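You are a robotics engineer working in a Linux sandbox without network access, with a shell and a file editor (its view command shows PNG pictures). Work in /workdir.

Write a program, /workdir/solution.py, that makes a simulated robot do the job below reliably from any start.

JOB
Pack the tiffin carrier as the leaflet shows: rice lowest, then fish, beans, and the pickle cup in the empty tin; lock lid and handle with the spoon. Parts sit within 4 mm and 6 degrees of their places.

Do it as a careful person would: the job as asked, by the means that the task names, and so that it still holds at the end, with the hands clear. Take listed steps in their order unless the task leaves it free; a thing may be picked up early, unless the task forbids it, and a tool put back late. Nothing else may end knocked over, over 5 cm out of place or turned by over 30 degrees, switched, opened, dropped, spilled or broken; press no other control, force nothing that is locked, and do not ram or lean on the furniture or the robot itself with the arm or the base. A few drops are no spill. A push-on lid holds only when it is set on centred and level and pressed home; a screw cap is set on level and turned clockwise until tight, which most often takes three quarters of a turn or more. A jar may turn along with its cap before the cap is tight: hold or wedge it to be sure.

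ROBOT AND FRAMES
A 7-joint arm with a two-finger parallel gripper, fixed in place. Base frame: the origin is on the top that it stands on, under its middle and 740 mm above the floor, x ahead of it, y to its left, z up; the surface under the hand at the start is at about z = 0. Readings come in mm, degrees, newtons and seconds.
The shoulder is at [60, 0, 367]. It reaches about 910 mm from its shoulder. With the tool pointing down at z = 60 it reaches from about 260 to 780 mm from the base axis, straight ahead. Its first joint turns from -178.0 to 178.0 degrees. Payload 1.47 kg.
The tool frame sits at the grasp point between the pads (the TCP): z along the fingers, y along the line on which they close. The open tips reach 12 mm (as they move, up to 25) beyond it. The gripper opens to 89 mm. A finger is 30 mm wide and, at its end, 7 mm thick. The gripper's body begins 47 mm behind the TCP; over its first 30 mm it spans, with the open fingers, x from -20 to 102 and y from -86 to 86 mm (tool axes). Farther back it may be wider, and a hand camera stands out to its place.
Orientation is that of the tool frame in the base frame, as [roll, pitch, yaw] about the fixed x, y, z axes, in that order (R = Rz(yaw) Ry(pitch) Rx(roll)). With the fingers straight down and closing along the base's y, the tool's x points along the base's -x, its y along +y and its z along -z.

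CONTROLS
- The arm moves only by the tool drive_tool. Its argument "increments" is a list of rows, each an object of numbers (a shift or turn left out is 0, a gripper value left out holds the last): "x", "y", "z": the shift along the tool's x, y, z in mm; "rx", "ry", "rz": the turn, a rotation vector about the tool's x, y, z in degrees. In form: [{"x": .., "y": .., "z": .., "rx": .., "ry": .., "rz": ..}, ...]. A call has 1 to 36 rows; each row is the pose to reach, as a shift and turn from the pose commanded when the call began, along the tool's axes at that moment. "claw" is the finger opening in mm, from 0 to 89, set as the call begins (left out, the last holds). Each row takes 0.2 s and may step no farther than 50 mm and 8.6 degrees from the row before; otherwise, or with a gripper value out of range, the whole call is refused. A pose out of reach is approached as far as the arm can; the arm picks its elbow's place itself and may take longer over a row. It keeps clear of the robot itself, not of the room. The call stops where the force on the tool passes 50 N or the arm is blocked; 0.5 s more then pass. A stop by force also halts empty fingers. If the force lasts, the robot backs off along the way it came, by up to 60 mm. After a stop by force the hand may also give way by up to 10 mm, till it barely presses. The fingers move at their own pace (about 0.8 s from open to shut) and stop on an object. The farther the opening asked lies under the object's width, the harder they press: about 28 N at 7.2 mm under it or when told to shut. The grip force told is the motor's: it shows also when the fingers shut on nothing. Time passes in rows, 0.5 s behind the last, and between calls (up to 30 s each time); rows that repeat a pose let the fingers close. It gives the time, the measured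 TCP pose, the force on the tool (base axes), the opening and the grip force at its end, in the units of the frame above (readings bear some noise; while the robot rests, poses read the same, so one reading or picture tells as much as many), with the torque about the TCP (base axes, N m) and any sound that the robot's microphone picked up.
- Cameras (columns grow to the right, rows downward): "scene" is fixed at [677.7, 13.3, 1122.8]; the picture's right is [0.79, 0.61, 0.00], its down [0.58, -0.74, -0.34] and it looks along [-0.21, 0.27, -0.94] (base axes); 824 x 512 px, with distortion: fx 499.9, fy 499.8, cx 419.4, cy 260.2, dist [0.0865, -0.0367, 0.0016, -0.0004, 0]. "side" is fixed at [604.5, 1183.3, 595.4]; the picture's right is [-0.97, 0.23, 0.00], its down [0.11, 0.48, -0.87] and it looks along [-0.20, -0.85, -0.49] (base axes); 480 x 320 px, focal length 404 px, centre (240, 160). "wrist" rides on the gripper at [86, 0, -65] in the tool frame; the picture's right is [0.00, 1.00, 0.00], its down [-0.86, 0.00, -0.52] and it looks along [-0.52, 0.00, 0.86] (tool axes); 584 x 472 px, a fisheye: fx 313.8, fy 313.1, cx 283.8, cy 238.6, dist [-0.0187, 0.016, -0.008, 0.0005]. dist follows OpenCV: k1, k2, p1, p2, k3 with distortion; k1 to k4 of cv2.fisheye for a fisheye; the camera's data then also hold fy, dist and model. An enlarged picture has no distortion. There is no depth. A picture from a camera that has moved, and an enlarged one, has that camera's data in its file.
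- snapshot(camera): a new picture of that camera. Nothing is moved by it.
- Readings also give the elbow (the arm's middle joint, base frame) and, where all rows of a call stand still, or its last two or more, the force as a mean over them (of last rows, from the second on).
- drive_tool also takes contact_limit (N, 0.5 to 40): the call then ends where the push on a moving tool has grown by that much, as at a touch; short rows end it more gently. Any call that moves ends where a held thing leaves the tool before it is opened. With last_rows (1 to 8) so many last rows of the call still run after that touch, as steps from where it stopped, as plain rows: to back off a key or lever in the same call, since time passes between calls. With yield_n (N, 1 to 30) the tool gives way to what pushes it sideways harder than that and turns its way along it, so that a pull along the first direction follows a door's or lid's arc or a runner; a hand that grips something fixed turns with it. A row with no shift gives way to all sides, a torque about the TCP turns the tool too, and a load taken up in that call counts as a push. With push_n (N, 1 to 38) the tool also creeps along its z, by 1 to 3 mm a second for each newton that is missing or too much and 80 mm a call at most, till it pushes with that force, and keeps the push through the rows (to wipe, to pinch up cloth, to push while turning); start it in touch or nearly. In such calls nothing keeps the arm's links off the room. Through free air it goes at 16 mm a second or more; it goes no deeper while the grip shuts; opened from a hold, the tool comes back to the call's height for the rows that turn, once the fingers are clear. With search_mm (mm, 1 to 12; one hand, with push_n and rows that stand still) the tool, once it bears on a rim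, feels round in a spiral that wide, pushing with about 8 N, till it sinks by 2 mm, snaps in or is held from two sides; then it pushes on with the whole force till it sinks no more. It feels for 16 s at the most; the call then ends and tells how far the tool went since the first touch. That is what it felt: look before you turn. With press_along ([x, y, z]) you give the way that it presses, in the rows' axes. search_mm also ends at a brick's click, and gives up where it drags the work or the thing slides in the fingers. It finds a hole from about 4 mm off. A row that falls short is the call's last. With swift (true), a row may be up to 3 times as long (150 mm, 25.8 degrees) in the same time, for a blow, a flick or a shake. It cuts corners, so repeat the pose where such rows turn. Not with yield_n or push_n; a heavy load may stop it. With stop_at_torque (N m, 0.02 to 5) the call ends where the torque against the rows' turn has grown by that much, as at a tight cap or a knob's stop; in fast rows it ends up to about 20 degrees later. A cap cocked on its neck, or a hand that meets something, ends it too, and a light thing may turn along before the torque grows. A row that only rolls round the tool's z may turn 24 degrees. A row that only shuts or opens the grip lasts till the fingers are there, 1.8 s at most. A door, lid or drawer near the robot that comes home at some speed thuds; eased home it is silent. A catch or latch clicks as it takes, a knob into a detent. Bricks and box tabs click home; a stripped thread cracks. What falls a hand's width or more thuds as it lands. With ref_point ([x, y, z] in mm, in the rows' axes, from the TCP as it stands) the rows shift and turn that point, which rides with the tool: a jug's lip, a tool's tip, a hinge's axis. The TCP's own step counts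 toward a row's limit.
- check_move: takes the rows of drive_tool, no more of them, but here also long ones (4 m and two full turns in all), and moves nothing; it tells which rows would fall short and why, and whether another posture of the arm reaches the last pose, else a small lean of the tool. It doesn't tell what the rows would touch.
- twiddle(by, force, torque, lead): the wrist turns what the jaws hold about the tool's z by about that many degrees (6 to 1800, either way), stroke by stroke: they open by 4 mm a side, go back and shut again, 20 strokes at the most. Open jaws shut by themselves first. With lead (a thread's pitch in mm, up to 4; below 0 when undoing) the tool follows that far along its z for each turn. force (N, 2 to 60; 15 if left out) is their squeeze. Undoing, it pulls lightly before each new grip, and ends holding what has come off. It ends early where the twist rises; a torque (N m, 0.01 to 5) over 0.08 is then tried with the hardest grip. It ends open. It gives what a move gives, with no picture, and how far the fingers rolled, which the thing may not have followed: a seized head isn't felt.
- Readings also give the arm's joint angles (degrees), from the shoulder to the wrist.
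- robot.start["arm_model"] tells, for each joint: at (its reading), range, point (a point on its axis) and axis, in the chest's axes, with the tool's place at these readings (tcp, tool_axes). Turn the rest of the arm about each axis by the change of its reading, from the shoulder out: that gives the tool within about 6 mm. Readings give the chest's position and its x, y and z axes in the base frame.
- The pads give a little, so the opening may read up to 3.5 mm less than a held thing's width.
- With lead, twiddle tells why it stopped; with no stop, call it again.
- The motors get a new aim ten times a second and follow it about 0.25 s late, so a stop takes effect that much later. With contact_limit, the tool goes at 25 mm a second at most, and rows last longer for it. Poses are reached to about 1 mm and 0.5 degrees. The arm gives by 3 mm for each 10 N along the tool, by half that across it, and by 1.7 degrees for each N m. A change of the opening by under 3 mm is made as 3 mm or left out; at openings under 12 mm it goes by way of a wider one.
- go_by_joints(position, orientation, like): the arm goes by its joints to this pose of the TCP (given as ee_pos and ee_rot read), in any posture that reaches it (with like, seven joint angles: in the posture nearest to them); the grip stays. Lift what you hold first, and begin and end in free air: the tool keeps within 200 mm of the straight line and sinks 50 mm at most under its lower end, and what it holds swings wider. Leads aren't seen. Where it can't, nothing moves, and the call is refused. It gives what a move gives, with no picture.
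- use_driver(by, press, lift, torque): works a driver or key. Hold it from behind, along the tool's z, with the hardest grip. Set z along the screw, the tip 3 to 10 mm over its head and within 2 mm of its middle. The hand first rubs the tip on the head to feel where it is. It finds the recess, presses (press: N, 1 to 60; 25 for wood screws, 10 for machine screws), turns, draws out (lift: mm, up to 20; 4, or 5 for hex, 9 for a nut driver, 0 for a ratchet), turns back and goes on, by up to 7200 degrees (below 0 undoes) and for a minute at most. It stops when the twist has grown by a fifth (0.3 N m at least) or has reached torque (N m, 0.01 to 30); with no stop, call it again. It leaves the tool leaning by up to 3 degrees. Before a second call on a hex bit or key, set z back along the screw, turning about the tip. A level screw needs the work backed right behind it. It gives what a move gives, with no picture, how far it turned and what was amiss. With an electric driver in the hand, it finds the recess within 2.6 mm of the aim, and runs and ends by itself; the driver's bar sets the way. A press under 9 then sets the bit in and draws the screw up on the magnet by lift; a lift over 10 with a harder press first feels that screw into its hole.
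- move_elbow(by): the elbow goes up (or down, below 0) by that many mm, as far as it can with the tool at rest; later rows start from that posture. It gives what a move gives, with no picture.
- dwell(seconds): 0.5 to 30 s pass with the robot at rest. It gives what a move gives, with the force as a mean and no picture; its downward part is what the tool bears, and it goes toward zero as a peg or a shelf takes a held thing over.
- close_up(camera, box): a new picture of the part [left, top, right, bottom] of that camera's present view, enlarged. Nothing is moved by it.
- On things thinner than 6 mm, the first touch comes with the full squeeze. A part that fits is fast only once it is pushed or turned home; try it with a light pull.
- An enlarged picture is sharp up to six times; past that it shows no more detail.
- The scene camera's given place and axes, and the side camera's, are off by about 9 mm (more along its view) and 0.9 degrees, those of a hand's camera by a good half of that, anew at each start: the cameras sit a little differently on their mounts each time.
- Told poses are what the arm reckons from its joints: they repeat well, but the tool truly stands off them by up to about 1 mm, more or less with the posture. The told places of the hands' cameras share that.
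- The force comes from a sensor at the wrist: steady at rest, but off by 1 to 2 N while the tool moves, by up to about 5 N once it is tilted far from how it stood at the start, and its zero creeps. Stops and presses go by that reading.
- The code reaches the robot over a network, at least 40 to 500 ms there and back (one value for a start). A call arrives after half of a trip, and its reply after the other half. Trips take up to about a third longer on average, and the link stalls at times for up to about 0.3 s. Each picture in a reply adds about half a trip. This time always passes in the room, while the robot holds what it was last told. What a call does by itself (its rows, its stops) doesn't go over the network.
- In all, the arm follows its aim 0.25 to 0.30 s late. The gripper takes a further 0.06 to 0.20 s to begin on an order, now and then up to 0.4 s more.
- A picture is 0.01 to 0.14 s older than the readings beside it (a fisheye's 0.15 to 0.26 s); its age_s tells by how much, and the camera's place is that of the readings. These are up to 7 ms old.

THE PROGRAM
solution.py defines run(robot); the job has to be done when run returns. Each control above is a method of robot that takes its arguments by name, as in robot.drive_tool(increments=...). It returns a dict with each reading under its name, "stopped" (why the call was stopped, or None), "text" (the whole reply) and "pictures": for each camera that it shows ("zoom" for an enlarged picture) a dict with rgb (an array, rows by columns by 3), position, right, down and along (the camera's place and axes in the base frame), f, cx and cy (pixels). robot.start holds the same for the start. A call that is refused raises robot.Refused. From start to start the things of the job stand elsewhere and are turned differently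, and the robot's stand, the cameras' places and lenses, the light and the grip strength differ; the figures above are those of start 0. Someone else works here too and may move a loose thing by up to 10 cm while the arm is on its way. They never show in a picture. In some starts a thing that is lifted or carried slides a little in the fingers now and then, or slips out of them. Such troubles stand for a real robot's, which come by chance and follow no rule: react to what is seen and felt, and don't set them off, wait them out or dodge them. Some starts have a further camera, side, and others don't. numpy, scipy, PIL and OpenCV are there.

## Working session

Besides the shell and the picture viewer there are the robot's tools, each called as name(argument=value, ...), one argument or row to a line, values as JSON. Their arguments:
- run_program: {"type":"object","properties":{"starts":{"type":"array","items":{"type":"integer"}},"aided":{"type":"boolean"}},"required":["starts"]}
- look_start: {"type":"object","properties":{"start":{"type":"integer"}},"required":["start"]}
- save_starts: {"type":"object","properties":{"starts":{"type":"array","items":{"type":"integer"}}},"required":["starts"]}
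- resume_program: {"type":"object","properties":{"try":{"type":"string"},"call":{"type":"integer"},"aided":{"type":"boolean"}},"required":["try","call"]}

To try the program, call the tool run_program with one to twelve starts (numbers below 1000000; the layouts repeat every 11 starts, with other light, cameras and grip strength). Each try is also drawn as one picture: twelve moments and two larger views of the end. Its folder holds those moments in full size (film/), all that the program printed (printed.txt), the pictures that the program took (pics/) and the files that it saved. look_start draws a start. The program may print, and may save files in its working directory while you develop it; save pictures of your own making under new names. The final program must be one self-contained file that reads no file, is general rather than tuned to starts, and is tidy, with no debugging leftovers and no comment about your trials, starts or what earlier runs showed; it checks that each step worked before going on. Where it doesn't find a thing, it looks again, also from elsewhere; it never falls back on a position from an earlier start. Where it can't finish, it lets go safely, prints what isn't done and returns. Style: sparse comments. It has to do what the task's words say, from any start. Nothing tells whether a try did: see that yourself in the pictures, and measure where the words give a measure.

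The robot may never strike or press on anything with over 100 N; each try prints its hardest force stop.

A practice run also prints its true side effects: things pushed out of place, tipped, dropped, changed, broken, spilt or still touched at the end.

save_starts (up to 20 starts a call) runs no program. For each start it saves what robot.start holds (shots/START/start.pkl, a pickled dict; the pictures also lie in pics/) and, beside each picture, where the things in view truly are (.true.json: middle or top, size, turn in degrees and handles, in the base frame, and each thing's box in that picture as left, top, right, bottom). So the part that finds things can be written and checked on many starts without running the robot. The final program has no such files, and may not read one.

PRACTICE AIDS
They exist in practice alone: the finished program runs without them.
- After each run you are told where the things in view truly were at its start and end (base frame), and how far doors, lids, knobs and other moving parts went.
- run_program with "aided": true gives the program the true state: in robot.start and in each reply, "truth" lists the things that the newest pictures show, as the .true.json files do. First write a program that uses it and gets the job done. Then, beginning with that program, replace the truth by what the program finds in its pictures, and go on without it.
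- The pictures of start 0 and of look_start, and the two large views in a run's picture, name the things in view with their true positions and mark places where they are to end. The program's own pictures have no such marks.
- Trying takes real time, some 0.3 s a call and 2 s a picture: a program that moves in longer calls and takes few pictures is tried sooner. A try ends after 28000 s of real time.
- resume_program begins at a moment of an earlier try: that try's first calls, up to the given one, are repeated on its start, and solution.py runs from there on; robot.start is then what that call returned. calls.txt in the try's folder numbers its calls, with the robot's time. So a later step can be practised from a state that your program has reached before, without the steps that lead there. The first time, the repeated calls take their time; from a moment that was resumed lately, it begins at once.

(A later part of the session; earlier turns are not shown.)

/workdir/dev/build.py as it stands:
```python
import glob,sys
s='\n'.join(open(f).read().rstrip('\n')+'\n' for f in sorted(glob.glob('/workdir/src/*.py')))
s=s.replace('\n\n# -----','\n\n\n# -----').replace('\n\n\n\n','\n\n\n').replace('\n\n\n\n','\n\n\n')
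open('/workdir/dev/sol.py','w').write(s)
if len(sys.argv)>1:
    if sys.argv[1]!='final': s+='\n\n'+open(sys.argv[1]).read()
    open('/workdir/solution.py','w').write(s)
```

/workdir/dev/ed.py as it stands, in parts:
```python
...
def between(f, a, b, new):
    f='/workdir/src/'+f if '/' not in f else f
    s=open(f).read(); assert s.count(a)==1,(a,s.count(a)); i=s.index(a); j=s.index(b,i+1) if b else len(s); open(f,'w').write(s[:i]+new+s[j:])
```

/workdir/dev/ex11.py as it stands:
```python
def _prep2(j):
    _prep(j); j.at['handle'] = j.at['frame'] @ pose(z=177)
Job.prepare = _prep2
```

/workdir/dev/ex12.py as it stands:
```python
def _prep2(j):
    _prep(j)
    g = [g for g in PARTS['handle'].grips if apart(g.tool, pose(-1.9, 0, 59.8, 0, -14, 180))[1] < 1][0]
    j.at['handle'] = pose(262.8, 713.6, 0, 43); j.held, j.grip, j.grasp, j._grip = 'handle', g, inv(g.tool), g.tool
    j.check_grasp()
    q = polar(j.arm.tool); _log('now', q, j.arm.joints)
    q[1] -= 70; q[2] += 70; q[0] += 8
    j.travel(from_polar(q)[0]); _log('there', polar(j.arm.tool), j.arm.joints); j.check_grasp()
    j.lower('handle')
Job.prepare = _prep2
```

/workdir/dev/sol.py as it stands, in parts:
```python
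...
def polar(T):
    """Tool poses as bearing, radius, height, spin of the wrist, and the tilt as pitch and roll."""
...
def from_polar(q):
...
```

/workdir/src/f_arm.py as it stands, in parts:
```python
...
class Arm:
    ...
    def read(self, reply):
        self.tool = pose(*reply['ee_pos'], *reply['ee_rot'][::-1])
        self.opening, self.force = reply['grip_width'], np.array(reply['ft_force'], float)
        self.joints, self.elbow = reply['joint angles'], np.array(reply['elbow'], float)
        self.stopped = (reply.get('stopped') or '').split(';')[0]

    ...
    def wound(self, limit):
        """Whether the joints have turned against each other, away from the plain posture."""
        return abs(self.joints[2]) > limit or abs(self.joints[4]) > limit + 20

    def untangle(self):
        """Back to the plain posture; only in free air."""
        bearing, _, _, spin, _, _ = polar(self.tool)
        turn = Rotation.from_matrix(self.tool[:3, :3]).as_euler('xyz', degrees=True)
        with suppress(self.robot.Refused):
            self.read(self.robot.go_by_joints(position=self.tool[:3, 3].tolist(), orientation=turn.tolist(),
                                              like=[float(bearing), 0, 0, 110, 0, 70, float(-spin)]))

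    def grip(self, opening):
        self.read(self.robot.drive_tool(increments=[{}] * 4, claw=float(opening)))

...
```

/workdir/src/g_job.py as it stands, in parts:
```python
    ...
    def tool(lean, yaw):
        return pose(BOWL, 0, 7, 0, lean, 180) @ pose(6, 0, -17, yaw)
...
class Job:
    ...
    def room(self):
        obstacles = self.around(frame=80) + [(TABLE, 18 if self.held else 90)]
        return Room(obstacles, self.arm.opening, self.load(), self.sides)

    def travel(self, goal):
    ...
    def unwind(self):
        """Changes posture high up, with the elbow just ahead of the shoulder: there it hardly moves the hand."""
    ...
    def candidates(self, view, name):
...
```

```bash
cd /workdir; cat dev/dbg.py | head -120; cat dev/ed.py; W=220 dev/lg 037_start99 | tail -40
```

```text
# ---- development tracing (never part of the final file)
import pickle as _pk, time as _time, inspect as _insp, traceback as _tb
np.set_printoptions(precision=1, suppress=True, linewidth=200)
_LF = [None]; _LAST = [None]; _N = [0]; _J = [None]; _TRUTH = {}; _T0 = _time.time(); _CLK = [0, 0]
_SH = {'carrier frame': 'frame', 'chilli fish tin': 'fish tin', 'pickle cup': 'cup', 'carrier lid': 'lid', 'carrying handle': 'handle', 'locking spoon': 'spoon', 'spoon rest': 'rest'}
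def _show(T): return np.r_[T[:3, 3], Rotation.from_matrix(T[:3, :3]).as_euler('ZYX', degrees=True)]
_print = print
def _log(*a):
    with open('log.txt', 'a') as f: _print('[%d %.0f]' % (_CLK[1], _CLK[0]), *a, file=f)
def print(*a): _log(*a); _print(*a)
class _Robot:
    def __init__(s, r): s.r = r; s.start = r.start; s.Refused = r.Refused
    def __getattr__(s, k):
        def f(**kw):
            try: r = getattr(s.r, k)(**kw)
            except s.Refused as e:
                _CLK[1] += 1; _log('  REFUSED', k, e); raise
            _CLK[0] = r.get('clock', _CLK[0]); _CLK[1] += 1
            for t in r.get('truth') or []:
                n = _SH.get(t['name'], t['name']); new = (t['centre'][:2], t['foot_top_z'][0], t['yaw'], t['tilt'])
                if n in _TRUTH and _J[0] and n != _J[0].held and (norm(np.subtract(new[0], _TRUTH[n][0])) > 3 or abs(new[1] - _TRUTH[n][1]) > 3) and n != _LAST[0]:
                    _log('  ** MOVED', n, _TRUTH[n], '->', new)
                _TRUTH[n] = new
            if _J[0] and _J[0].held: _LAST[0] = _J[0].held
            if r.get('stopped') or 'short' in r.get('text', '') or 'sound' in r.get('text', '') or 'heard' in r.get('text', ''):
                _log('  !', k, r.get('stopped'), [l for l in r['text'].split('\n') if 'short' in l or 'sound' in l or 'heard' in l], r['ee_pos'], 'F', r['ft_force'], 'w', r['grip_width'], 'q', np.round(r['joint angles']))
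            if k in ('move_elbow', 'go_by_joints'): _log('  ', k, np.round(r['ee_pos']), np.round(r['joint angles']))
            return r
        return f
_fit = fit
def fit(view, edges, solids, guess, spread, pivot=None):
    r = _fit(view, edges, solids, guess, spread, pivot)
    who = [f.function for f in _insp.stack(0)[1:6] if f.function[0] not in '<_']
    if not hasattr(view, 'n'):
        _N[0] += 1; view.n = _N[0]; view.fits = []
    view.fits.append(dict(edges=edges, solids=[tuple(s) for s in solids], guess=guess, spread=spread, pivot=pivot, fit=tuple(r), who=who))
    p = dict(view.picture); p['rgb'] = cv2.imencode('.jpg', p['rgb'], [1, 98, cv2.IMWRITE_JPEG_SAMPLING_FACTOR, cv2.IMWRITE_JPEG_SAMPLING_FACTOR_444])[1]
    j = _J[0]
    _pk.dump(dict(pic=p, camera=view.camera, blockers=[tuple(s) for s in view.blockers], fits=view.fits, tool=j.arm.tool, held=j.held, packed=list(j.packed), truth=dict(_TRUTH)), open('v%03d.pkl' % view.n, 'wb'))
    _LF[0] = r
    return r
def _wrap(cls, name, after):
    old = getattr(cls, name)
    def new(self, *a, **k):
        try: r = old(self, *a, **k)
        except Trouble as e:
            _log('  x', name, e); raise
        after(self, r, *a, **k); return r
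    setattr(cls, name, new)
def _lastfit(): return _LF[0]
_fs = fit_spoon
def fit_spoon(*a):
    _LF[0] = _fs(*a); return _LF[0]
def _m(j, r, name, *a, **k): _log('measure', name, 'v%d' % _N[0], '%.2f' % _LF[0].support, _show(_LF[0].pose)[:6 if name == 'spoon' or j.fallen(name) else 4], _TRUTH.get(name, ''))
_wrap(Job, 'measure', _m)
_sv = Job.survey
def _s(j, *a):
    old = dict(j.at); _sv(j, *a)
    ch = {n: (T[:2, 3].round().tolist(), round(heading(T))) for n, T in j.at.items() if n not in old or old[n] is not T}
    bad = {n: (T[:2, 3].round().tolist(), _TRUTH[n][0]) for n, T in j.at.items() if n in _TRUTH and n != j.held and norm(T[:2, 3] - _TRUTH[n][0]) > (45 if j.fallen(n) else 25)}
    _log('survey', ch)
    if bad: _log('  ** WRONG', bad)
Job.survey = _s
_wrap(Job, 'calibrate', lambda j, r: _log('calib', untwist(j.arm.correction) * [1, 1, 1, 10, 10, 10], _show(j.at['frame'])[:4]))
_wrap(Job, 'check_grasp', lambda j, r: _log('grasp', j.held, 'v%d' % _N[0], '%.2f d=%.1f' % (_LF[0].support, r), 'off', untwist(j.grasp @ j._grip), 'at', _show(j.arm.tool @ j.grasp), _TRUTH.get(j.held, ''), 'F', j.arm.force, 'w', j.arm.opening))
_take = Job.grab
def _t(j, name, grip):
    j._grip = grip.tool; _log('take', name, 'polar', polar(j.at[name] @ grip.tool), 'grip', _show(grip.tool)); return _take(j, name, grip)
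Job.grab = _t
_lg = Job.let_go
def _l(j, *a):
    _log('let go', j.held, _show(inv(j.at['frame']) @ j.arm.tool @ j.grasp), 'F', j.arm.force, 'w', j.arm.opening, 'q', np.round(j.arm.joints)); _lg(j, *a)
Job.let_go = _l
_ap = apart
def apart(A, B):
    if _insp.stack(0)[1].function == 'check_seat': _log('seat v%d %.2f' % (_N[0], _LF[0].support), untwist(inv(A) @ B))
    return _ap(A, B)
_wrap(Job, 'sight_window', lambda j, r, *a: _log('window v%d' % _N[0], '%.2f' % _LF[0].support, _show(j.at['frame'])[:4], 'polar', polar(j.arm.tool)))
_sd = Job.set_down
def _d(j, place, way):
    _log('set down', j.held, _show(place), 'polar', polar(place @ way[0]), 'w', j.arm.opening); return _sd(j, place, way)
Job.set_down = _d
_cand = Job.candidates
def _c(j, view, name):
    r = _cand(j, view, name)
    if not hasattr(view, 'sc'):
        view.sc = []; _N[0] += 1; view.k = _N[0]
        p = dict(view.picture); p['rgb'] = cv2.imencode('.jpg', p['rgb'], [1, 98, cv2.IMWRITE_JPEG_SAMPLING_FACTOR, cv2.IMWRITE_JPEG_SAMPLING_FACTOR_444])[1]
        _pk.dump(dict(pic=p, camera=view.camera, blockers=[tuple(s) for s in view.blockers], fits=[], tool=j.arm.tool, held=j.held, packed=list(j.packed), truth=dict(_TRUTH)), open('v%03d.pkl' % view.k, 'wb'))
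    view.sc.append('%s %.2f' % (name, r[0][0]))
    if name == 'leaflet' or 'nearby' in [f.function for f in _insp.stack(0)[1:3]]: _log('search v%d' % view.k, view.picture.get('model'), *view.sc)
    return r
Job.candidates = _c
_init = Job.__init__
def _i(j, robot): _J[0] = j; _init(j, robot)
Job.__init__ = _i
_run = run
def run(robot):
    try: _run(_Robot(robot))
    except Exception: print(_tb.format_exc())
    _log('real time %.0f' % (_time.time() - _T0))
_uw = Job.unwind
def _u(j):
    _log('unwind', j.held, polar(j.arm.tool), np.round(j.arm.joints)); _uw(j)
Job.unwind = _u
def sub(f, a, b, n=1):
    f='/workdir/src/'+f if '/' not in f else f
    s=open(f).read(); assert s.count(a)>=1, (f,a); assert n==0 or s.count(a)==n, (f,a,s.count(a)); open(f,'w').write(s.replace(a,b))
def between(f, a, b, new):
    f='/workdir/src/'+f if '/' not in f else f
    s=open(f).read(); assert s.count(a)==1,(a,s.count(a)); i=s.index(a); j=s.index(b,i+1) if b else len(s); open(f,'w').write(s[:i]+new+s[j:])
[272 0] calib [-2.1 1.4 10.9 2.8 -0. 3.6]
[272 0] survey {'frame': ([348.0, 258.0], 142), 'handle': ([266.0, 716.0], 40), 'spoon': ([522.0, 228.0], 80), 'cup': ([410.0, 64.0], 0), 'leaflet': ([62.0, 480.0], 88), 'bean tin': ([278.0, 76.0], 0), 'fish tin': ([498.
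[273 0] grasp handle v1 0.49 d=3.1 off [-1. 0.4 2.2 0.2 0.4 -0.7] at [348.8 259.2 224.2 -36. 1.1 -0.5] ([350.0, 259.0], 225.0, -37.0, 2) F [ 0.1 0.2 -0.7] w 16.8
[273 0] now [ 42. 388.9 286.4 -78.6 -12.5 -0.5] [161.2, 30.0, -117.5, 138.4, 17.1, 55.4, 67.7]
[274 612] ! drive_tool None ["out of reach, approached as far as the arm can: row 4 (row 4: the arm would meet the robot's body; short by 12.0 mm and 1.0 degrees)"] [311.7, 255.5, 316.1] F [0.1, 0.4, -0.8] w 16.8 q [ 169
[274 612] unwind handle [ 45.4 358.7 316.1 -79. -12.2 -0. ] [ 169. 41. -125. 140. 23. 63. 61.]
[276 617] move_elbow [383. 328. 380.] [ 165. 11. -118. 114. -3. 68. 81.]
[277 617] REFUSED go_by_joints it found no way there; nothing moved
[278 620] ! drive_tool None ["out of reach, approached as far as the arm can: row 6 (row 6: the arm would meet the robot's body; short by 7.0 mm and 0.0 degrees)"] [301.4, 272.8, 363.4] F [0.1, 0.3, -0.7] w 16.8 q [ 175.
[278 620] Not done (the arm fell short): handle, spoon
[278 620] real time 19
```

```bash
cd /workdir; cat > /tmp/e.py <<'EOF'
import sys; sys.path.insert(0,'/workdir/dev')
from ed import *
between('g_job.py', "    def unwind(self):", "    def candidates(", '''    def unwind(self):
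        """Gets the arm back into its plain posture, high up; far out it mostly gets there by itself."""
        arm = self.arm
        bearing, _, _, spin, *tilt = polar(arm.tool)
        for radius in (570, 440):
            with suppress(Trouble):
                arm.travel(from_polar([bearing, radius, 380, spin, *(tilt if self.held else (0, 0))])[0], self.room())
            if arm.tool[2, 3] > 330:
                arm.untangle()
            if not arm.wound(30):
                return

''')
between('f_arm.py', "    def untangle(self):", "    def grip(", '''    def untangle(self):
        """Back to the plain posture; only in free air."""
        bearing, _, _, spin, _, _ = polar(self.tool)
        turn = Rotation.from_matrix(self.tool[:3, :3]).as_euler('xyz', degrees=True)
        target = dict(position=self.tool[:3, 3].tolist(), orientation=turn.tolist())
        self.read(self.robot.move_elbow(by=300))
        if self.wound(30):
            with suppress(self.robot.Refused):
                self.read(self.robot.go_by_joints(**target, like=[float(bearing), 0, 0, 110, 0, 70, float(-spin)]))

''')
EOF
python3 /tmp/e.py; python3 dev/resume.py 033_start99 269 dev/ex12.py
```

```text
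(no output)
```

resume_program(
  try="033_start99",
  call=269,
  aided=true,
)

```text
start 99: the program ran to its end; ended at 779 s after 92 calls; force stops 0; side effects: none; picture: runs/038_start99/film.png
truly, at the start (base frame, mm): carrier frame middle [347.0, 258.0, 106.0], turned -38.0 degrees; rice tin middle [556.0, 8.0, 23.0], turned 59.0 degrees; chilli fish tin middle [497.0, 540.0, 23.0], turned -136.0 degrees; bean tin middle [283.0, 82.0, 23.0], turned 65.0 degrees; empty tin middle [268.0, 480.0, 23.0], turned -59.0 degrees; pickle cup middle [407.0, 66.0, 15.0], turned -23.0 degrees; carrier lid middle [266.0, -117.0, 13.0], turned 79.0 degrees; carrying handle middle [263.0, 713.0, 30.0], turned 42.0 degrees; locking spoon middle [519.0, 228.0, 19.0], turned 80.0 degrees; spoon rest middle [517.0, 216.0, 10.0], turned 80.0 degrees
truly, at the end (base frame, mm): carrier frame middle [347.0, 259.0, 106.0], turned -38.0 degrees; rice tin middle [348.0, 260.0, 27.0], turned -38.0 degrees; chilli fish tin middle [348.0, 259.0, 67.0], turned 142.0 degrees; bean tin middle [348.0, 258.0, 107.0], turned -37.0 degrees; empty tin middle [346.0, 259.0, 147.0], turned 142.0 degrees; carrier lid middle [346.0, 258.0, 177.0], turned 142.0 degrees; carrying handle middle [347.0, 259.0, 207.0], turned -38.0 degrees; locking spoon middle [359.0, 249.0, 190.0], turned -38.0 degrees; spoon rest middle [517.0, 216.0, 10.0], turned 80.0 degrees
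The carrier is packed and locked.
```

```bash
cd /workdir; W=220 dev/lg 038_start99 | head -30; python3 dev/resume.py 033_start99 294 dev/ex11.py
```

```text
[272 0] calib [-2.1 1.4 10.9 2.8 -0. 3.6]
[272 0] survey {'frame': ([348.0, 258.0], 142), 'handle': ([266.0, 716.0], 40), 'spoon': ([522.0, 228.0], 80), 'cup': ([410.0, 64.0], 0), 'leaflet': ([62.0, 480.0], 88), 'bean tin': ([278.0, 76.0], 0), 'fish tin': ([498.
[273 0] grasp handle v1 0.48 d=3.4 off [-1.1 0.4 2.4 0.1 0.5 -0.7] at [348.8 259.2 224. -36. 1. -0.5] ([350.0, 259.0], 225.0, -37.0, 2) F [ 0.1 0.2 -0.7] w 16.8
[273 0] now [ 42. 388.9 286.4 -78.6 -12.5 -0.5] [161.2, 30.0, -117.5, 138.4, 17.1, 55.4, 67.7]
[274 612] ! drive_tool None ["out of reach, approached as far as the arm can: row 4 (row 4: the arm would meet the robot's body; short by 12.0 mm and 1.0 degrees)"] [311.7, 255.5, 316.1] F [0.1, 0.4, -0.8] w 16.8 q [ 169
[274 612] unwind handle [ 45.4 358.7 316.1 -79. -12.2 -0. ] [ 169. 41. -125. 140. 23. 63. 61.]
[276 618] move_elbow [460. 406. 379.] [ 69. 18. -22. 88. -6. 73. 82.]
[277 619] move_elbow [460. 406. 379.] [ 69. 18. -22. 88. -6. 73. 82.]
[278 624] there [ 50.2 319.4 357.2 -78.8 -12.1 -0.7] [72.1, -32.0, -11.3, 141.1, -19.0, 72.4, 97.3]
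[279 624] grasp handle v2 0.55 d=1.6 off [-1.3 -0.5 1.8 -1.2 1. -0.4] at [263.8 244. 295.5 -28.6 0.9 -2. ] ([265.0, 244.0], 295.0, -29.0, 2) F [ 0.3 0.3 -0.7] w 16.8
[281 628] measure frame v3 0.57 [346.9 258.7 -0. 142.4] ([347.0, 259.0], 0.0, -38.0, 0)
[282 628] grasp handle v4 0.58 d=0.6 off [-1.4 -0.5 1.6 -1.2 1.4 -0.5] at [290.9 215.4 266.9 -37. -0.8 0.1] ([291.0, 215.0], 268.0, -37.0, 1) F [ 0.2 0.3 -0.5] w 16.8
[286 635] grasp handle v5 0.54 d=4.7 off [-2.5 0.2 5.1 -0.2 2.2 -0.6] at [348.3 258.5 218.3 -37.2 -1. 0.6] ([348.0, 259.0], 222.0, -38.0, 1) F [ 0.3 0.4 -0.9] w 16.8
[290 640] grasp handle v6 0.50 d=1.0 off [-2.9 0.7 5.3 -0.1 1.8 -0.6] at [345.8 258.8 221.5 -37.4 0.1 0.1] ([347.0, 259.0], 225.0, -38.0, 2) F [ 0.3 0.3 -0.7] w 16.8
[297 656] let go handle [ -0.5 0.6 172.7 -179.9 0.1 0. ] F [ 0. 0.4 -0.8] w 16.8 q [ 64. -9. -17. 143. -21. 47. 100.]
[301 667] move_elbow [362. 192. 337.] [ 56. -29. -28. 142. 0. 60. -71.]
[302 667] measure frame v7 0.68 [347.8 258.8 0. 142.4] ([347.0, 259.0], 0.0, -38.0, 0)
[303 667] seat v8 0.57 [ 0.1 0.4 -0.1 0.5 -0.3 -0.8]
[305 671] measure frame v9 0.60 [348.2 258. -0.2 142.3] ([347.0, 259.0], 0.0, -38.0, 0)
[307 671] search v10 fisheye spoon 0.92 rest 0.54 leaflet 0.06
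[307 671] search v11 radial spoon 0.93 rest 0.47 leaflet 0.91
[307 671] survey {'frame': ([348.0, 258.0], 142)}
[309 684] search v12 fisheye spoon 0.94
[310 684] measure spoon v13 0.91 [519.6 227.4 14.1 79.9 -0.1 -0.3] ([519.0, 228.0], 15.0, 80.0, 0)
[311 684] search v14 fisheye rest 0.56
[312 684] measure rest v15 0.71 [517.7 216.1 -0.1 79.8] ([517.0, 216.0], 0.0, 80.0, 0)
[312 684] take spoon polar [ 32.6 561.2 34.8 47.2 14.9 -0.3] grip [ 76. 0. 20.5 0. 15. 180. ]
[315 695] measure spoon v16 0.84 [519.7 227. 14. 79.8 0. 0. ] ([519.0, 228.0], 15.0, 80.0, 0)
[322 706] grasp spoon v17 0.76 d=1.7 off [-0.9 0. 0.4 -0.2 -0.2 0.5] at [518.5 226.1 34.2 79.3 0.2 0.1] ([518.0, 228.0], 35.0, 79.0, 0) F [ 0. 0.2 -0.8] w 28.7
[324 715] measure frame v18 0.59 [347.5 257.7 -0. 142.4] ([347.0, 259.0], 0.0, -38.0, 0)
```

resume_program(
  try="033_start99",
  call=294,
  aided=true,
)

```text
start 99: the program ran to its end; ended at 766 s after 65 calls; force stops 0; side effects: none; picture: runs/039_start99/film.png
truly, at the start (base frame, mm): carrier frame middle [347.0, 258.0, 106.0], turned -38.0 degrees; rice tin middle [556.0, 8.0, 23.0], turned 59.0 degrees; chilli fish tin middle [497.0, 540.0, 23.0], turned -136.0 degrees; bean tin middle [283.0, 82.0, 23.0], turned 65.0 degrees; empty tin middle [268.0, 480.0, 23.0], turned -59.0 degrees; pickle cup middle [407.0, 66.0, 15.0], turned -23.0 degrees; carrier lid middle [266.0, -117.0, 13.0], turned 79.0 degrees; carrying handle middle [263.0, 713.0, 30.0], turned 42.0 degrees; locking spoon middle [519.0, 228.0, 19.0], turned 80.0 degrees; spoon rest middle [517.0, 216.0, 10.0], turned 80.0 degrees
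truly, at the end (base frame, mm): carrier frame middle [348.0, 259.0, 106.0], turned -37.0 degrees; rice tin middle [348.0, 260.0, 27.0], turned -38.0 degrees; chilli fish tin middle [348.0, 259.0, 67.0], turned 143.0 degrees; bean tin middle [348.0, 258.0, 107.0], turned -37.0 degrees; empty tin middle [347.0, 259.0, 147.0], turned 142.0 degrees; carrier lid middle [347.0, 258.0, 177.0], turned 142.0 degrees; carrying handle middle [348.0, 259.0, 207.0], turned -37.0 degrees; locking spoon middle [359.0, 249.0, 190.0], turned -37.0 degrees; spoon rest middle [517.0, 216.0, 10.0], turned 80.0 degrees
The carrier is packed and locked.
```

```bash
cd /workdir; W=220 dev/lg 039_start99 | head -12; cat dev/build.py; cat src/a_geom.py src/b_shapes.py
```

```text
[297 0] calib [-2.1 1.4 10.9 2.8 -0. 3.6]
[297 0] survey {'frame': ([348.0, 258.0], 142), 'handle': ([266.0, 716.0], 40), 'spoon': ([522.0, 228.0], 80), 'cup': ([410.0, 64.0], 0), 'leaflet': ([62.0, 480.0], 88), 'bean tin': ([278.0, 76.0], 0), 'fish tin': ([498.
[297 0] unwind None [ 48.2 368.3 336.7 -75.5 -13.1 -0.1] [ 174. 38. -127. 137. 19. 64. 60.]
[299 649] move_elbow [440. 425. 380.] [ 82. 24. -43. 84. 16. 79. 66.]
[300 650] move_elbow [440. 425. 380.] [ 67. 20. -23. 84. 8. 78. 71.]
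[302 657] move_elbow [363. 193. 337.] [ 46. -27. -19. 141. 6. 60. -76.]
[303 657] measure frame v1 0.71 [348.3 259.1 0.2 142.8] ([348.0, 259.0], 0.0, -37.0, 0)
[304 657] seat v2 0.58 [ 0.3 -1. -0.1 -0.6 -0.4 0.7]
[306 661] measure frame v3 0.63 [348.5 258. -0.2 142.7] ([348.0, 259.0], 0.0, -37.0, 0)
[308 661] search v4 fisheye spoon 0.92 rest 0.54 leaflet 0.07
[308 661] search v5 radial spoon 0.93 rest 0.47 leaflet 0.91
[308 661] survey {'frame': ([349.0, 258.0], 143)}
import glob,sys
s='\n'.join(open(f).read().rstrip('\n')+'\n' for f in sorted(glob.glob('/workdir/src/*.py')))
s=s.replace('\n\n# -----','\n\n\n# -----').replace('\n\n\n\n','\n\n\n').replace('\n\n\n\n','\n\n\n')
open('/workdir/dev/sol.py','w').write(s)
if len(sys.argv)>1:
    if sys.argv[1]!='final': s+='\n\n'+open(sys.argv[1]).read()
    open('/workdir/solution.py','w').write(s)
"""Packs the tiffin carrier: rice, fish, beans, empty tin, pickle cup, lid, handle, spoon.

Lengths are in mm and angles in degrees. Poses are 4x4 matrices. A thing's own frame has
its origin under its middle and its x axis along its ears, uprights or length.
"""
from collections import namedtuple
from contextlib import suppress
from functools import cached_property
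from itertools import product

import cv2
import numpy as np
from numpy.linalg import inv, norm
from scipy.ndimage import binary_opening
from scipy.optimize import least_squares
from scipy.spatial import ConvexHull
from scipy.spatial.transform import Rotation

RANDOM = np.random.default_rng(0)


class Trouble(Exception):
    """A step did not work and has to be begun again."""


# ------------------------------------------------------------------ poses and solids

def pose(x=0.0, y=0.0, z=0.0, yaw=0.0, pitch=0.0, roll=0.0):
    T = np.eye(4)
    T[:3, :3] = Rotation.from_euler('ZYX', [yaw, pitch, roll], degrees=True).as_matrix()
    T[:3, 3] = x, y, z
    return T


def lifted(T, height):
    return pose(z=height) @ T


def twist(v):
    T = pose(*v[:3])
    T[:3, :3] = Rotation.from_rotvec(v[3:], degrees=True).as_matrix()
    return T


def untwist(T):
    return np.r_[T[:3, 3], Rotation.from_matrix(T[:3, :3]).as_rotvec(degrees=True)]


def apart(A, B):
    """Distance and angle between two poses."""
    v = untwist(inv(A) @ B)
    return norm(v[:3]), norm(v[3:])


def apply(T, points):
    return np.asarray(points, float) @ np.swapaxes(T[..., :3, :3], -1, -2) + T[..., None, :3, 3]


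def unit(v):
    return v / norm(v, axis=-1, keepdims=True)


def heading(T):
    return np.degrees(np.arctan2(T[1, 0], T[0, 0]))


def wrap(angle, period=360):
    return (angle + period / 2) % period - period / 2


Solid = namedtuple('Solid', 'at half corner')


def box(x, y, z, corner=0.0, at=np.eye(4)):
    spans = np.array([x, y, z], float)
    return Solid(at @ pose(*spans.mean(1)), np.ptp(spans, axis=1) / 2, corner)


def drum(r, z, at=np.eye(4)):
    return box((-r, r), (-r, r), z, r, at)


def moved(solids, T):
    return [s._replace(at=T @ s.at) for s in solids]


def circle(r, z, n=72, ry=None, x=0.0):
    a = np.linspace(0, 2 * np.pi, n + 1)
    return np.c_[x + r * np.cos(a), (ry or r) * np.sin(a), np.full(n + 1, z)]


def hull(solid):
    """Points on the top and bottom of a solid."""
    if solid.corner == solid.half[0]:
        return apply(solid.at, np.vstack([circle(solid.corner, z * solid.half[2], 12) for z in (-1, 1)]))
    return apply(solid.at, solid.half * list(product(np.linspace(-1, 1, 5), (-1, 0, 1), (-1, 1))))


def gap(solid, points):
    """Signed distance of points from a box with rounded corners."""
    q = np.abs((points - solid.at[:3, 3]) @ solid.at[:3, :3]) - solid.half

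    def join(a, b):
        return np.hypot(np.maximum(a, 0), np.maximum(b, 0)) + np.minimum(np.maximum(a, b), 0)
    return join(join(q[..., 0] + solid.corner, q[..., 1] + solid.corner) - solid.corner, q[..., 2])


# ------------------------------------------------------------------ the things

def level(corners, z):
    return np.c_[corners, np.full(len(corners), z)]


def outline(path, bright=1, offset=0.0, step=2.0):
    """Edge samples (point, tangent, offset, bright); the surface lies left of the path."""
    path, rows = np.asarray(path, float), []
    for a, b in zip(path, path[1:]):
        n = max(1, round(norm(b - a) / step))
        rows += [[*(a + (b - a) * (i + 0.5) / n), *(b - a) / norm(b - a), offset, bright] for i in range(n)]
    return np.array(rows)


def wire(path, radius, bright=1):
    return np.vstack([outline(path, bright, radius, 4), outline(path[::-1], bright, radius, 4)])


def shifted(edges, T):
    return np.c_[apply(T, edges[:, :3]), edges[:, 3:6] @ T[:3, :3].T, edges[:, 6:]]


def both_ends(*edges):
    edges = np.vstack(edges)
    return np.vstack([edges, shifted(edges, pose(yaw=180))])


def ears(z, start=(49.5, 50), outer=(61.2, 13.4), inner=(58.2, 10.5)):
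    def bow(x0, x, y):
        return level([(x0, -y), (x, -y), (x, y), (x0, y)], z)
    return both_ends(outline(bow(start[0], *outer), step=1.5), outline(bow(start[1], *inner)[::-1], step=1.5))


def uprights():
    edges = [outline(level([(53.3, -3), (56.1, -3), (56.1, 3), (53.3, 3), (53.3, -3)], 211.3), step=1)]
    for x, s in product((53.3, 56.1), (-1, 1)):
        edges.append(outline([(x, 9 * s, 10), (x, 9 * s, 170)], 0, step=8))
        edges.append(outline([(x, 9 * s, 170), (x, 9 * s, 201), (x, 3 * s, 211.3)], 0))
        edges.append(outline([(x, 0, 190.4), (x, 6 * s, 190.4), (x, 6 * s, 197.2), (x, 0, 197.2)], 0))
    return both_ends(*edges)


def bail(roll=0):
    """The handle's legs and bar; the bar's outline is that seen from above with the handle rolled so far."""
    legs = [wire([(43.8, 11.4 * s, 12), (41.8, 11.6 * s, 31), (33.8, 4.3 * s, 53)], 1.7, 0) for s in (-1, 1)]
    end = shifted(outline(circle(7.2, 0, 24), 0), pose(31, pitch=90))
    bar = both_ends(end, outline([(-28, 8.5, 0), (28, 8.5, 0)], 0))
    return np.vstack([both_ends(*legs), shifted(bar, pose(z=52.5, roll=-roll))])


def band(r0, r1):
    return np.vstack([circle(r, 0, 48)[1:, :2] for r in np.linspace(r0, r1, 5)])


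def field(x, y, mirror=False):
    points = np.array(list(product(np.linspace(*x, 25), np.linspace(*y, 5))))
    return np.vstack([points, -points]) if mirror else points


def tin(*patches):
    return Shape(np.vstack([wire(circle(48.65, 43.9), 1.4), ears(38.3)]),
                 [drum(50, (0, 44)), box((-61, 61), (-13, 13), (30, 37.5))],
                 [*patches, ('table', 45, band(54, 62))])


def sheet(z):
    return -95 + 148 * z / 265


def stem(z):
    side = [(49, 4.6), (-85.5, 4.6), (TIP, 1.9)]
    return outline(level(side + [(x, -y) for x, y in side[::-1]], z), 0, step=5)


def bowl(scale, step):
    return outline(circle(22.6 * scale, 8, 48, 15.1 * scale, BOWL), 0, step=step)


# edges: for exact fits; solids: for clearance and hiding; patches and turns: for the rough search;
# lie: the thing's pose over the place that the search finds.
Shape = namedtuple('Shape', 'edges solids patches turns lie', defaults=[(0,), np.eye(4)])
BOWL, TIP = 72.4, -93.2
SHAPES = {
    'frame': Shape(np.vstack([outline(circle(59.9, 4.8), step=5), uprights()]),
                   [drum(60, (0, 3)), *(box((x - 1.4, x + 1.4), (-9, 9), (0, 204)) for x in (-54.7, 54.7))],
                   [('pale', 4, band(5, 45)), ('pale', 4, band(52, 57)), ('table', 4, band(64, 72))]),
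    'rice tin': tin(('pale', 45, band(5, 44)), ('busy', 35, band(3, 25))),
    'fish tin': tin(('red', 45, band(5, 42))),
    'bean tin': tin(('green', 45, band(5, 42))),
    'empty tin': tin(('pale', 45, band(28, 46)), ('plain', 35, band(2, 20))),
    'cup': Shape(wire(circle(22.9, 29, 48), 1.1), [drum(24, (0, 29))],
                 [('red', 30, band(2, 17)), ('table', 30, band(28, 36))]),
    'lid': Shape(np.vstack([outline(circle(50.1, 10), step=4), ears(10.3)]),
                 [drum(50, (0, 9)), box((-61, 61), (-13, 13), (4, 9.5)), drum(9, (9, 25))],
                 [('pale', 10, band(18, 46)), ('dark', 22, band(1, 5)), ('table', 10, band(54, 62))]),
    'handle': Shape(np.vstack([ears(11.6, (0, 0), (61, 13.1), (58.2, 10.8)), bail()]),
                    [box((-61, 61), (-13, 13), (0, 11)), drum(8.6, (-31, 31), pose(z=52.5, pitch=90))],
                    [('dark', 55, field((-28, 28), (-3, 3))), ('table', 12, field((-55, 55), (26, 34), True)),
                     ('busy', 12, field((45, 60), (-12, 12), True)), ('table', 12, field((68, 76), (-12, 12), True))],
                    range(0, 180, 8)),
    'spoon': Shape(np.vstack([bowl(1, 9), bowl(0.93, 9), stem(7.5)]),
                   [box((-94, 50), (-4.5, 4.5), (5, 7)), box((50, 94), (-15, 15), (0, 7), 15)],
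                   [('pale', 8, field((58, 86), (-7, 7))), ('pale', 8, field((-88, 48), (-1.5, 1.5))),
                    ('unpale', 8, field((-45, 45), (10, 16), True)), ('table', 8, field((-90, 90), (26, 32), True))],
                   range(0, 360, 4)),
    'rest': Shape(both_ends(outline(level([(50, -19.8), (60, -19.8), (60, 19.8), (50, 19.8), (50, -19.8)], 18.8), 0)),
                  [box((-62.5, 62.5), (-20, 20), (0, 4)),
                   *(box((x - 5, x + 5), (-20, 20), (0, 19.5)) for x in (-55, 55))],
                  [('brown', 10, field((-56, 56), (9, 16), True)), ('table', 10, field((-56, 56), (28, 34), True)),
                   ('table', 10, field((70, 78), (-18, 18), True))],
                  range(0, 180, 6)),
    'leaflet': Shape(None, [box((-215, 215), (-8, 8), (0, 308), at=pose(y=-95, roll=-29.2)),
                            box((-215, 215), (-40, 4), (0, 268), at=pose(y=97, roll=9.4))],
                     [*((colour, z, field((-200, 200), (sheet(z) - 3, sheet(z) + 3)))
                        for colour, z in (('pale', 10), ('print', 70), ('print', 150), ('pale', 255))),
                      ('table', 0, field((-200, 200), (-115, -105))),
                      *(('unpale', 60, field((s * 220, s * 235), (sheet(60) - 25, sheet(60) + 25))) for s in (-1, 1))],
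                     range(0, 360, 4)),
}

FALLEN = {
    'cup': Shape(np.vstack([outline(circle(23.7, 0, 36), 0), outline(circle(23.7, 29, 36), 0),
                            both_ends(outline([(0, 23.7, 0), (0, 23.7, 29)], 0, step=1))]),
                 SHAPES['cup'].solids,
                 [('pale', 45, field((-10, 10), (-14, 14))), ('table', 35, field((24, 30), (-20, 20), True)),
                  ('table', 24, field((-14, 14), (32, 38), True))],
                 range(0, 180, 15), pose(-14.5, 0, 24, pitch=90)),
    'handle': Shape(np.vstack([shifted(outline(level([(-61, 0), (61, 0), (61, 11.6), (-61, 11.6), (-61, 0)], 13.1)),
                                       pose(roll=90)), bail(-105)]),
                    SHAPES['handle'].solids,
                    [('dark', 12, field((-28, 28), (22, 29))), ('pale', 33, field((-58, 58), (-19, -13))),
                     ('table', 8, field((-30, 30), (2, 11))), ('table', 15, field((-58, 58), (-46, -38)))],
                    range(0, 360, 8), pose(0, -25, 21.8, roll=-105)),
    'spoon': SHAPES['spoon']._replace(edges=np.vstack([bowl(1, 9), stem(5)]), lie=pose(z=7.7, roll=180)),
}
```

```bash
cd /workdir; cat src/c_view.py src/d_fit.py
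```

```text
# ------------------------------------------------------------------ pictures

UNSEEN = 0.4


def soft(x, width):
    return 0.5 + 0.5 * np.tanh(x / width)


def blur(image, sigma):
    return cv2.GaussianBlur(image, (0, 0), sigma)


def sample(image, uv, outside=0.0):
    uv = np.clip(uv, -9, 9999).astype(np.float32)
    return cv2.remap(image, uv[..., 0], uv[..., 1], cv2.INTER_LINEAR, borderValue=outside)


def plan_grid(cell):
    return np.meshgrid(np.arange(-250, 1000, cell), np.arange(-900, 1000, cell))


class View:
    """A picture with its camera, and the solids that stand in the way of it."""

    def __init__(self, picture, correction=np.eye(4), blockers=()):
        self.picture, self.blockers = picture, list(blockers)
        self.told = pose(*picture['position'])
        self.told[:3, :3] = Rotation.from_matrix(np.c_[picture['right'], picture['down'], picture['along']]).as_matrix()
        self.camera = self.told @ correction
        self.size = np.array(picture['rgb'].shape[1::-1])

    def project(self, points, camera=None):
        p, camera = self.picture, self.camera if camera is None else camera
        X = (points - camera[:3, 3]) @ camera[:3, :3]
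        xy = X[..., :2] / np.maximum(X[..., 2:], 1e-3)
        r, k = np.maximum(norm(xy, axis=-1, keepdims=True), 1e-9), p.get('dist')
        if k is not None and p.get('model') == 'fisheye':
            a = np.arctan(r)
            xy = xy / r * a * np.polyval([*k[3::-1], 1], a * a)
        elif k is not None:
            xy = xy * np.polyval([k[1], k[0], 1], np.minimum(r, 1.3) ** 2)
        return xy * [p['f'], p.get('fy', p['f'])] + [p['cx'], p['cy']]

    def sees(self, points, solids=()):
        uv = self.project(points)
        ray = self.camera[:3, 3] - points
        length = norm(ray, axis=1, keepdims=True)
        trail = points[:, None] + (ray / length)[:, None] * np.geomspace(1.5, length, 48, axis=1)
        clear = ((uv > 4) & (uv < self.size - 5)).all(1)
        for solid in [*solids, *self.blockers]:
            clear &= gap(solid, trail).min(1) > -0.7
        return clear

    @cached_property
    def log(self):
        return np.log(blur(self.picture['rgb'].astype(np.float32), 0.8) + 8)

    @cached_property
    def colours(self):
        """How well each pixel matches each colour; the table sets white balance and exposure."""
        red, light, blue = np.moveaxis(self.log, 2, 0)
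        green, warm = light - (red + blue) / 2, (red - blue) / 2
        table = (green > 0.14) & (np.abs(warm) < 0.2)
        if table.any():
            warm, light = warm - np.median(warm[table]), light - np.median(light[table])
        detail = blur(np.abs(light - blur(light, 2)), 2)
        noise = np.median(detail[table]) if table.any() else 0.0
        grey = soft(0.12 - green, 0.04) * soft(0.26 - warm, 0.06)
        maps = dict(table=soft(green - 0.11, 0.04) * soft(0.14 - warm, 0.05),
                    pale=grey * soft(light + 0.3, 0.12),
                    dark=soft(0.16 - green, 0.06) * soft(0.3 - warm, 0.08) * soft(-0.3 - light, 0.15),
                    red=soft(warm - 0.5, 0.12) * soft(0.25 - green, 0.1),
                    brown=soft(warm - 0.25, 0.08) * soft(0.15 - green, 0.06),
                    green=soft(green - 0.18, 0.08) * soft(warm - 0.13, 0.05),
                    busy=soft(detail - noise - 0.012, 0.012))
        maps.update(unpale=1 - maps['pale'], plain=1 - maps['busy'],
                    print=maps['pale'] * np.minimum(1, 2.5 * blur(maps['busy'], 8)))
        return maps

    def table_sides(self):
        """The edges of the table top as rows (a, b, c): a x + b y + c is how far a point lies beyond."""
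        x, y = plan_grid(8)
        green = sample(self.colours['table'], self.project(np.dstack([x, y, 0 * x]))) > 0.5
        green = binary_opening(green, iterations=3)
        return ConvexHull(np.c_[x[green], y[green]]).equations

    def search(self, patches, yaws, solids, z0, cell):
        """The few best places for a pattern of colour patches, as (score, pose)."""
        hidden = np.zeros(self.size[::-1], np.uint8)
        for solid in [*solids, *self.blockers]:
            uv = np.clip(self.project(hull(solid)), -2000, 2000).astype(np.int32)
            cv2.fillConvexPoly(hidden, cv2.convexHull(uv), 1)
        x, y = plan_grid(cell)
        plans = [sample(np.where(hidden, UNSEEN, self.colours[colour]).astype(np.float32),
                        self.project(np.dstack([x, y, np.full(x.shape, z0 + z)])), UNSEEN) for colour, z, _ in patches]
        best, turn = np.zeros(x.shape, np.float32), np.zeros(x.shape)
        for yaw in yaws:
            score = 1.0
            for plan, (_, _, points) in zip(plans, patches):
                cells = np.rint(points @ pose(yaw=yaw)[:2, :2].T / cell).astype(int)
                n = np.abs(cells).max()
                kernel = np.zeros((2 * n + 1, 2 * n + 1), np.float32)
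                np.add.at(kernel, (cells[:, 1] + n, cells[:, 0] + n), 1 / len(cells))
                score = score * cv2.filter2D(plan, -1, kernel)
            turn[score > best] = yaw
            best = np.maximum(best, score)
        found = []
        for _ in range(4):
            i = np.unravel_index(best.argmax(), best.shape)
            found.append((float(best[i]), pose(x[i], y[i], z0, turn[i])))
            best[np.hypot(x - x[i], y - y[i]) < 60] = 0
        return found


# ------------------------------------------------------------------ exact fits to edges

Fit = namedtuple('Fit', 'pose support')
FLAT = np.array([1, 1, 0, 0, 0, 1.0])


def trace(view, edges):
    """Pixel, outward normal and pixels per mm of edge samples given in the base frame."""
    uv = view.project(edges[:, :3])
    along = view.project(edges[:, :3] + 0.1 * edges[:, 3:6]) - uv
    normal = along[:, ::-1] * [-1, 1] / (norm(along, axis=1, keepdims=True) + 1e-9)
    scale = view.picture['f'] / ((edges[:, :3] - view.camera[:3, 3]) @ view.camera[:3, 2])
    return uv + normal * (scale * edges[:, 6])[:, None], normal, scale


def crossings(view, uv, normal, bright, span):
    """Strength and exact place of the edges met along each normal, for steps from -span to span."""
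    steps = np.arange(-span - 2, span + 3)
    line = uv[:, None] + steps[:, None] * normal[:, None]
    side = (normal[:, ::-1] * [1, -1])[:, None]
    log = np.mean([sample(view.log, line + k * side, (4, 4, 4)) for k in (-3, -1.5, 0, 1.5, 3)], 0)
    metal = 2 * log.min(2) - 1.2 * log.max(2)
    change = norm(log[:, :-2] - log[:, 2:], axis=2) / np.sqrt(3)
    rise = np.where(bright[:, None] > 0, np.maximum(metal[:, :-2] - metal[:, 2:], 0.25 * change), change)
    a, b, c = rise[:, :-2], rise[:, 1:-1], rise[:, 2:]
    peak = (b > a) & (b >= c)
    return peak * b ** 2 / (b ** 2 + 0.05 ** 2), steps[2:-2] + peak * (c - a) / (4 * b - 2 * a - 2 * c + 1e-9)


def fit(view, edges, solids, guess, spread, pivot=None):
    """Moves a model from its guessed pose onto the picture's edges.

    spread: how far it may be off along and about the axes of pivot (its own, if none).
    """
    pivot, spread = guess if pivot is None else pivot, np.array(spread, float)
    edges = edges[view.sees(apply(guess, edges[:, :3]), moved(solids, guess))]
    if len(edges) < 25:
        return Fit(guess, 0.0)
    rows, state = np.arange(len(edges)), np.zeros(6)

    def placed(s):
        return pivot @ twist(s * spread) @ inv(pivot) @ guess

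    for width in (1, 0.6, 0.35, 0.2, 0.1, 0, 0, 0, 0):
        uv, normal, scale = trace(view, shifted(edges, placed(state)))
        slope = np.stack([((trace(view, shifted(edges, placed(state + 0.01 * e)))[0] - uv) * normal).sum(1) * 100
                          for e in np.eye(6)], 1)
        play = width * np.median(norm(slope, axis=1))
        slack = max(0.3 * play, 0.3 * np.median(scale), 1.0)
        span = int(3 * (play + slack)) + 2
        strength, place = crossings(view, uv, normal, edges[:, 7], span)
        if width:
            near = np.zeros_like(strength)
            for k in range(-int(2 * slack), int(2 * slack) + 1):
                near = np.maximum(near, np.roll(strength, k, 1) * np.exp(-0.5 * (k / slack) ** 2))
            tries = RANDOM.normal(size=(2500, 6)) * width * (spread > 0)
            tries[0] = 0
            score = near[rows, np.clip(np.rint(tries @ slope.T).astype(int) + span, 0, 2 * span)].mean(1)
            state = state + tries[np.argmax(score - 0.002 * ((state + tries) ** 2).sum(1))]
        else:
            weight = strength * np.exp(-0.5 * (place / slack) ** 2)
            pick = weight.argmax(1)
            weight, miss = weight[rows, pick], place[rows, pick]
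            weighted = slope.T * weight / (8 * slack ** 2)
            state = state + np.linalg.solve(weighted @ slope + np.eye(6), weighted @ miss - state)
    return Fit(placed(state), weight.mean())


def fit_any_turn(view, edges, solids, guess):
    """As fit, for a round thing whose turn is not known."""
    on_circles = np.abs((edges[:, :2] * edges[:, 3:5]).sum(1)) + np.abs(edges[:, 5]) < 1e-6
    centred = fit(view, edges[on_circles], solids, guess, [8, 8, 0, 0, 0, 0]).pose

    def support(T):
        model = shifted(edges, T)
        model = model[view.sees(model[:, :3], moved(solids, T))]
        if len(model) < 25:
            return 0.0
        uv, normal, scale = trace(view, model)
        span = int(np.median(scale)) + 1
        strength, place = crossings(view, uv, normal, model[:, 7], span)
        return (strength * np.exp(-(place / span) ** 2)).max(1).mean()
    turns = sorted((centred @ pose(yaw=yaw) for yaw in range(0, 180, 3)), key=support)
    return max((fit(view, edges, solids, T, 2 * FLAT) for T in turns[-3:]), key=lambda f: f.support)


def fit_best(view, shape, guesses, spread, pivot):
    """The best fit from several guesses, the likeliest first; pivot is given in the thing's frame."""
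    results = [fit(view, shape.edges, shape.solids, T, spread, T @ pivot) for T in guesses]
    best = max(results, key=lambda r: r.support - np.dot([0.003, 0.008], apart(guesses[0], r.pose)))
    return fit(view, shape.edges, shape.solids, best.pose, np.minimum(spread, 1), best.pose @ pivot)


def fit_spoon(view, guess, may_be_upturned):
    """Fits a spoon on its rest, across it or on the table. Only the bowl's inner rim tells which side is up."""
    eye, ends = view.camera[:3, 3], apply(guess, [(BOWL, 0, 7), (TIP, 0, 7)])

    def lying(shape, heights):
        guesses = []
        for pair in [*heights, (21, 21), (7, 22), (7, 45), (21, 2), (32, 6)]:
            bowl, tip = eye + (ends - eye) * ((pair - eye[2]) / (ends[:, 2] - eye[2]))[:, None]
            x, y, z = unit(bowl - tip)
            turn = pose(*bowl, *np.degrees([np.arctan2(y, x), -np.arcsin(z)]))
            guesses.append(turn @ pose(*-shape.lie[:3, 3]) @ shape.lie @ pose(-BOWL, 0, -7))
        return fit_best(view, shape, guesses, [5, 5, 3, 3, 2.5, 3], pose(BOWL, 0, 7))
    right, wrong = lying(SHAPES['spoon'], [(7, 2), (11, 2)]), lying(FALLEN['spoon'], [(1, 1), (5, 1)])
    if may_be_upturned and right.support < 0.76 * wrong.support:
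        return wrong
    return right._replace(support=max(right.support, wrong.support))
```

```bash
cd /workdir; python3 dev/build.py dev/dbg.py; rm -rf dev/src_040; cp -r src dev/src_040; awk 'length>120' dev/sol.py; df -h /workdir | tail -1
```

```text
/dev/vda        252G  9.1G   73G  12% /
```

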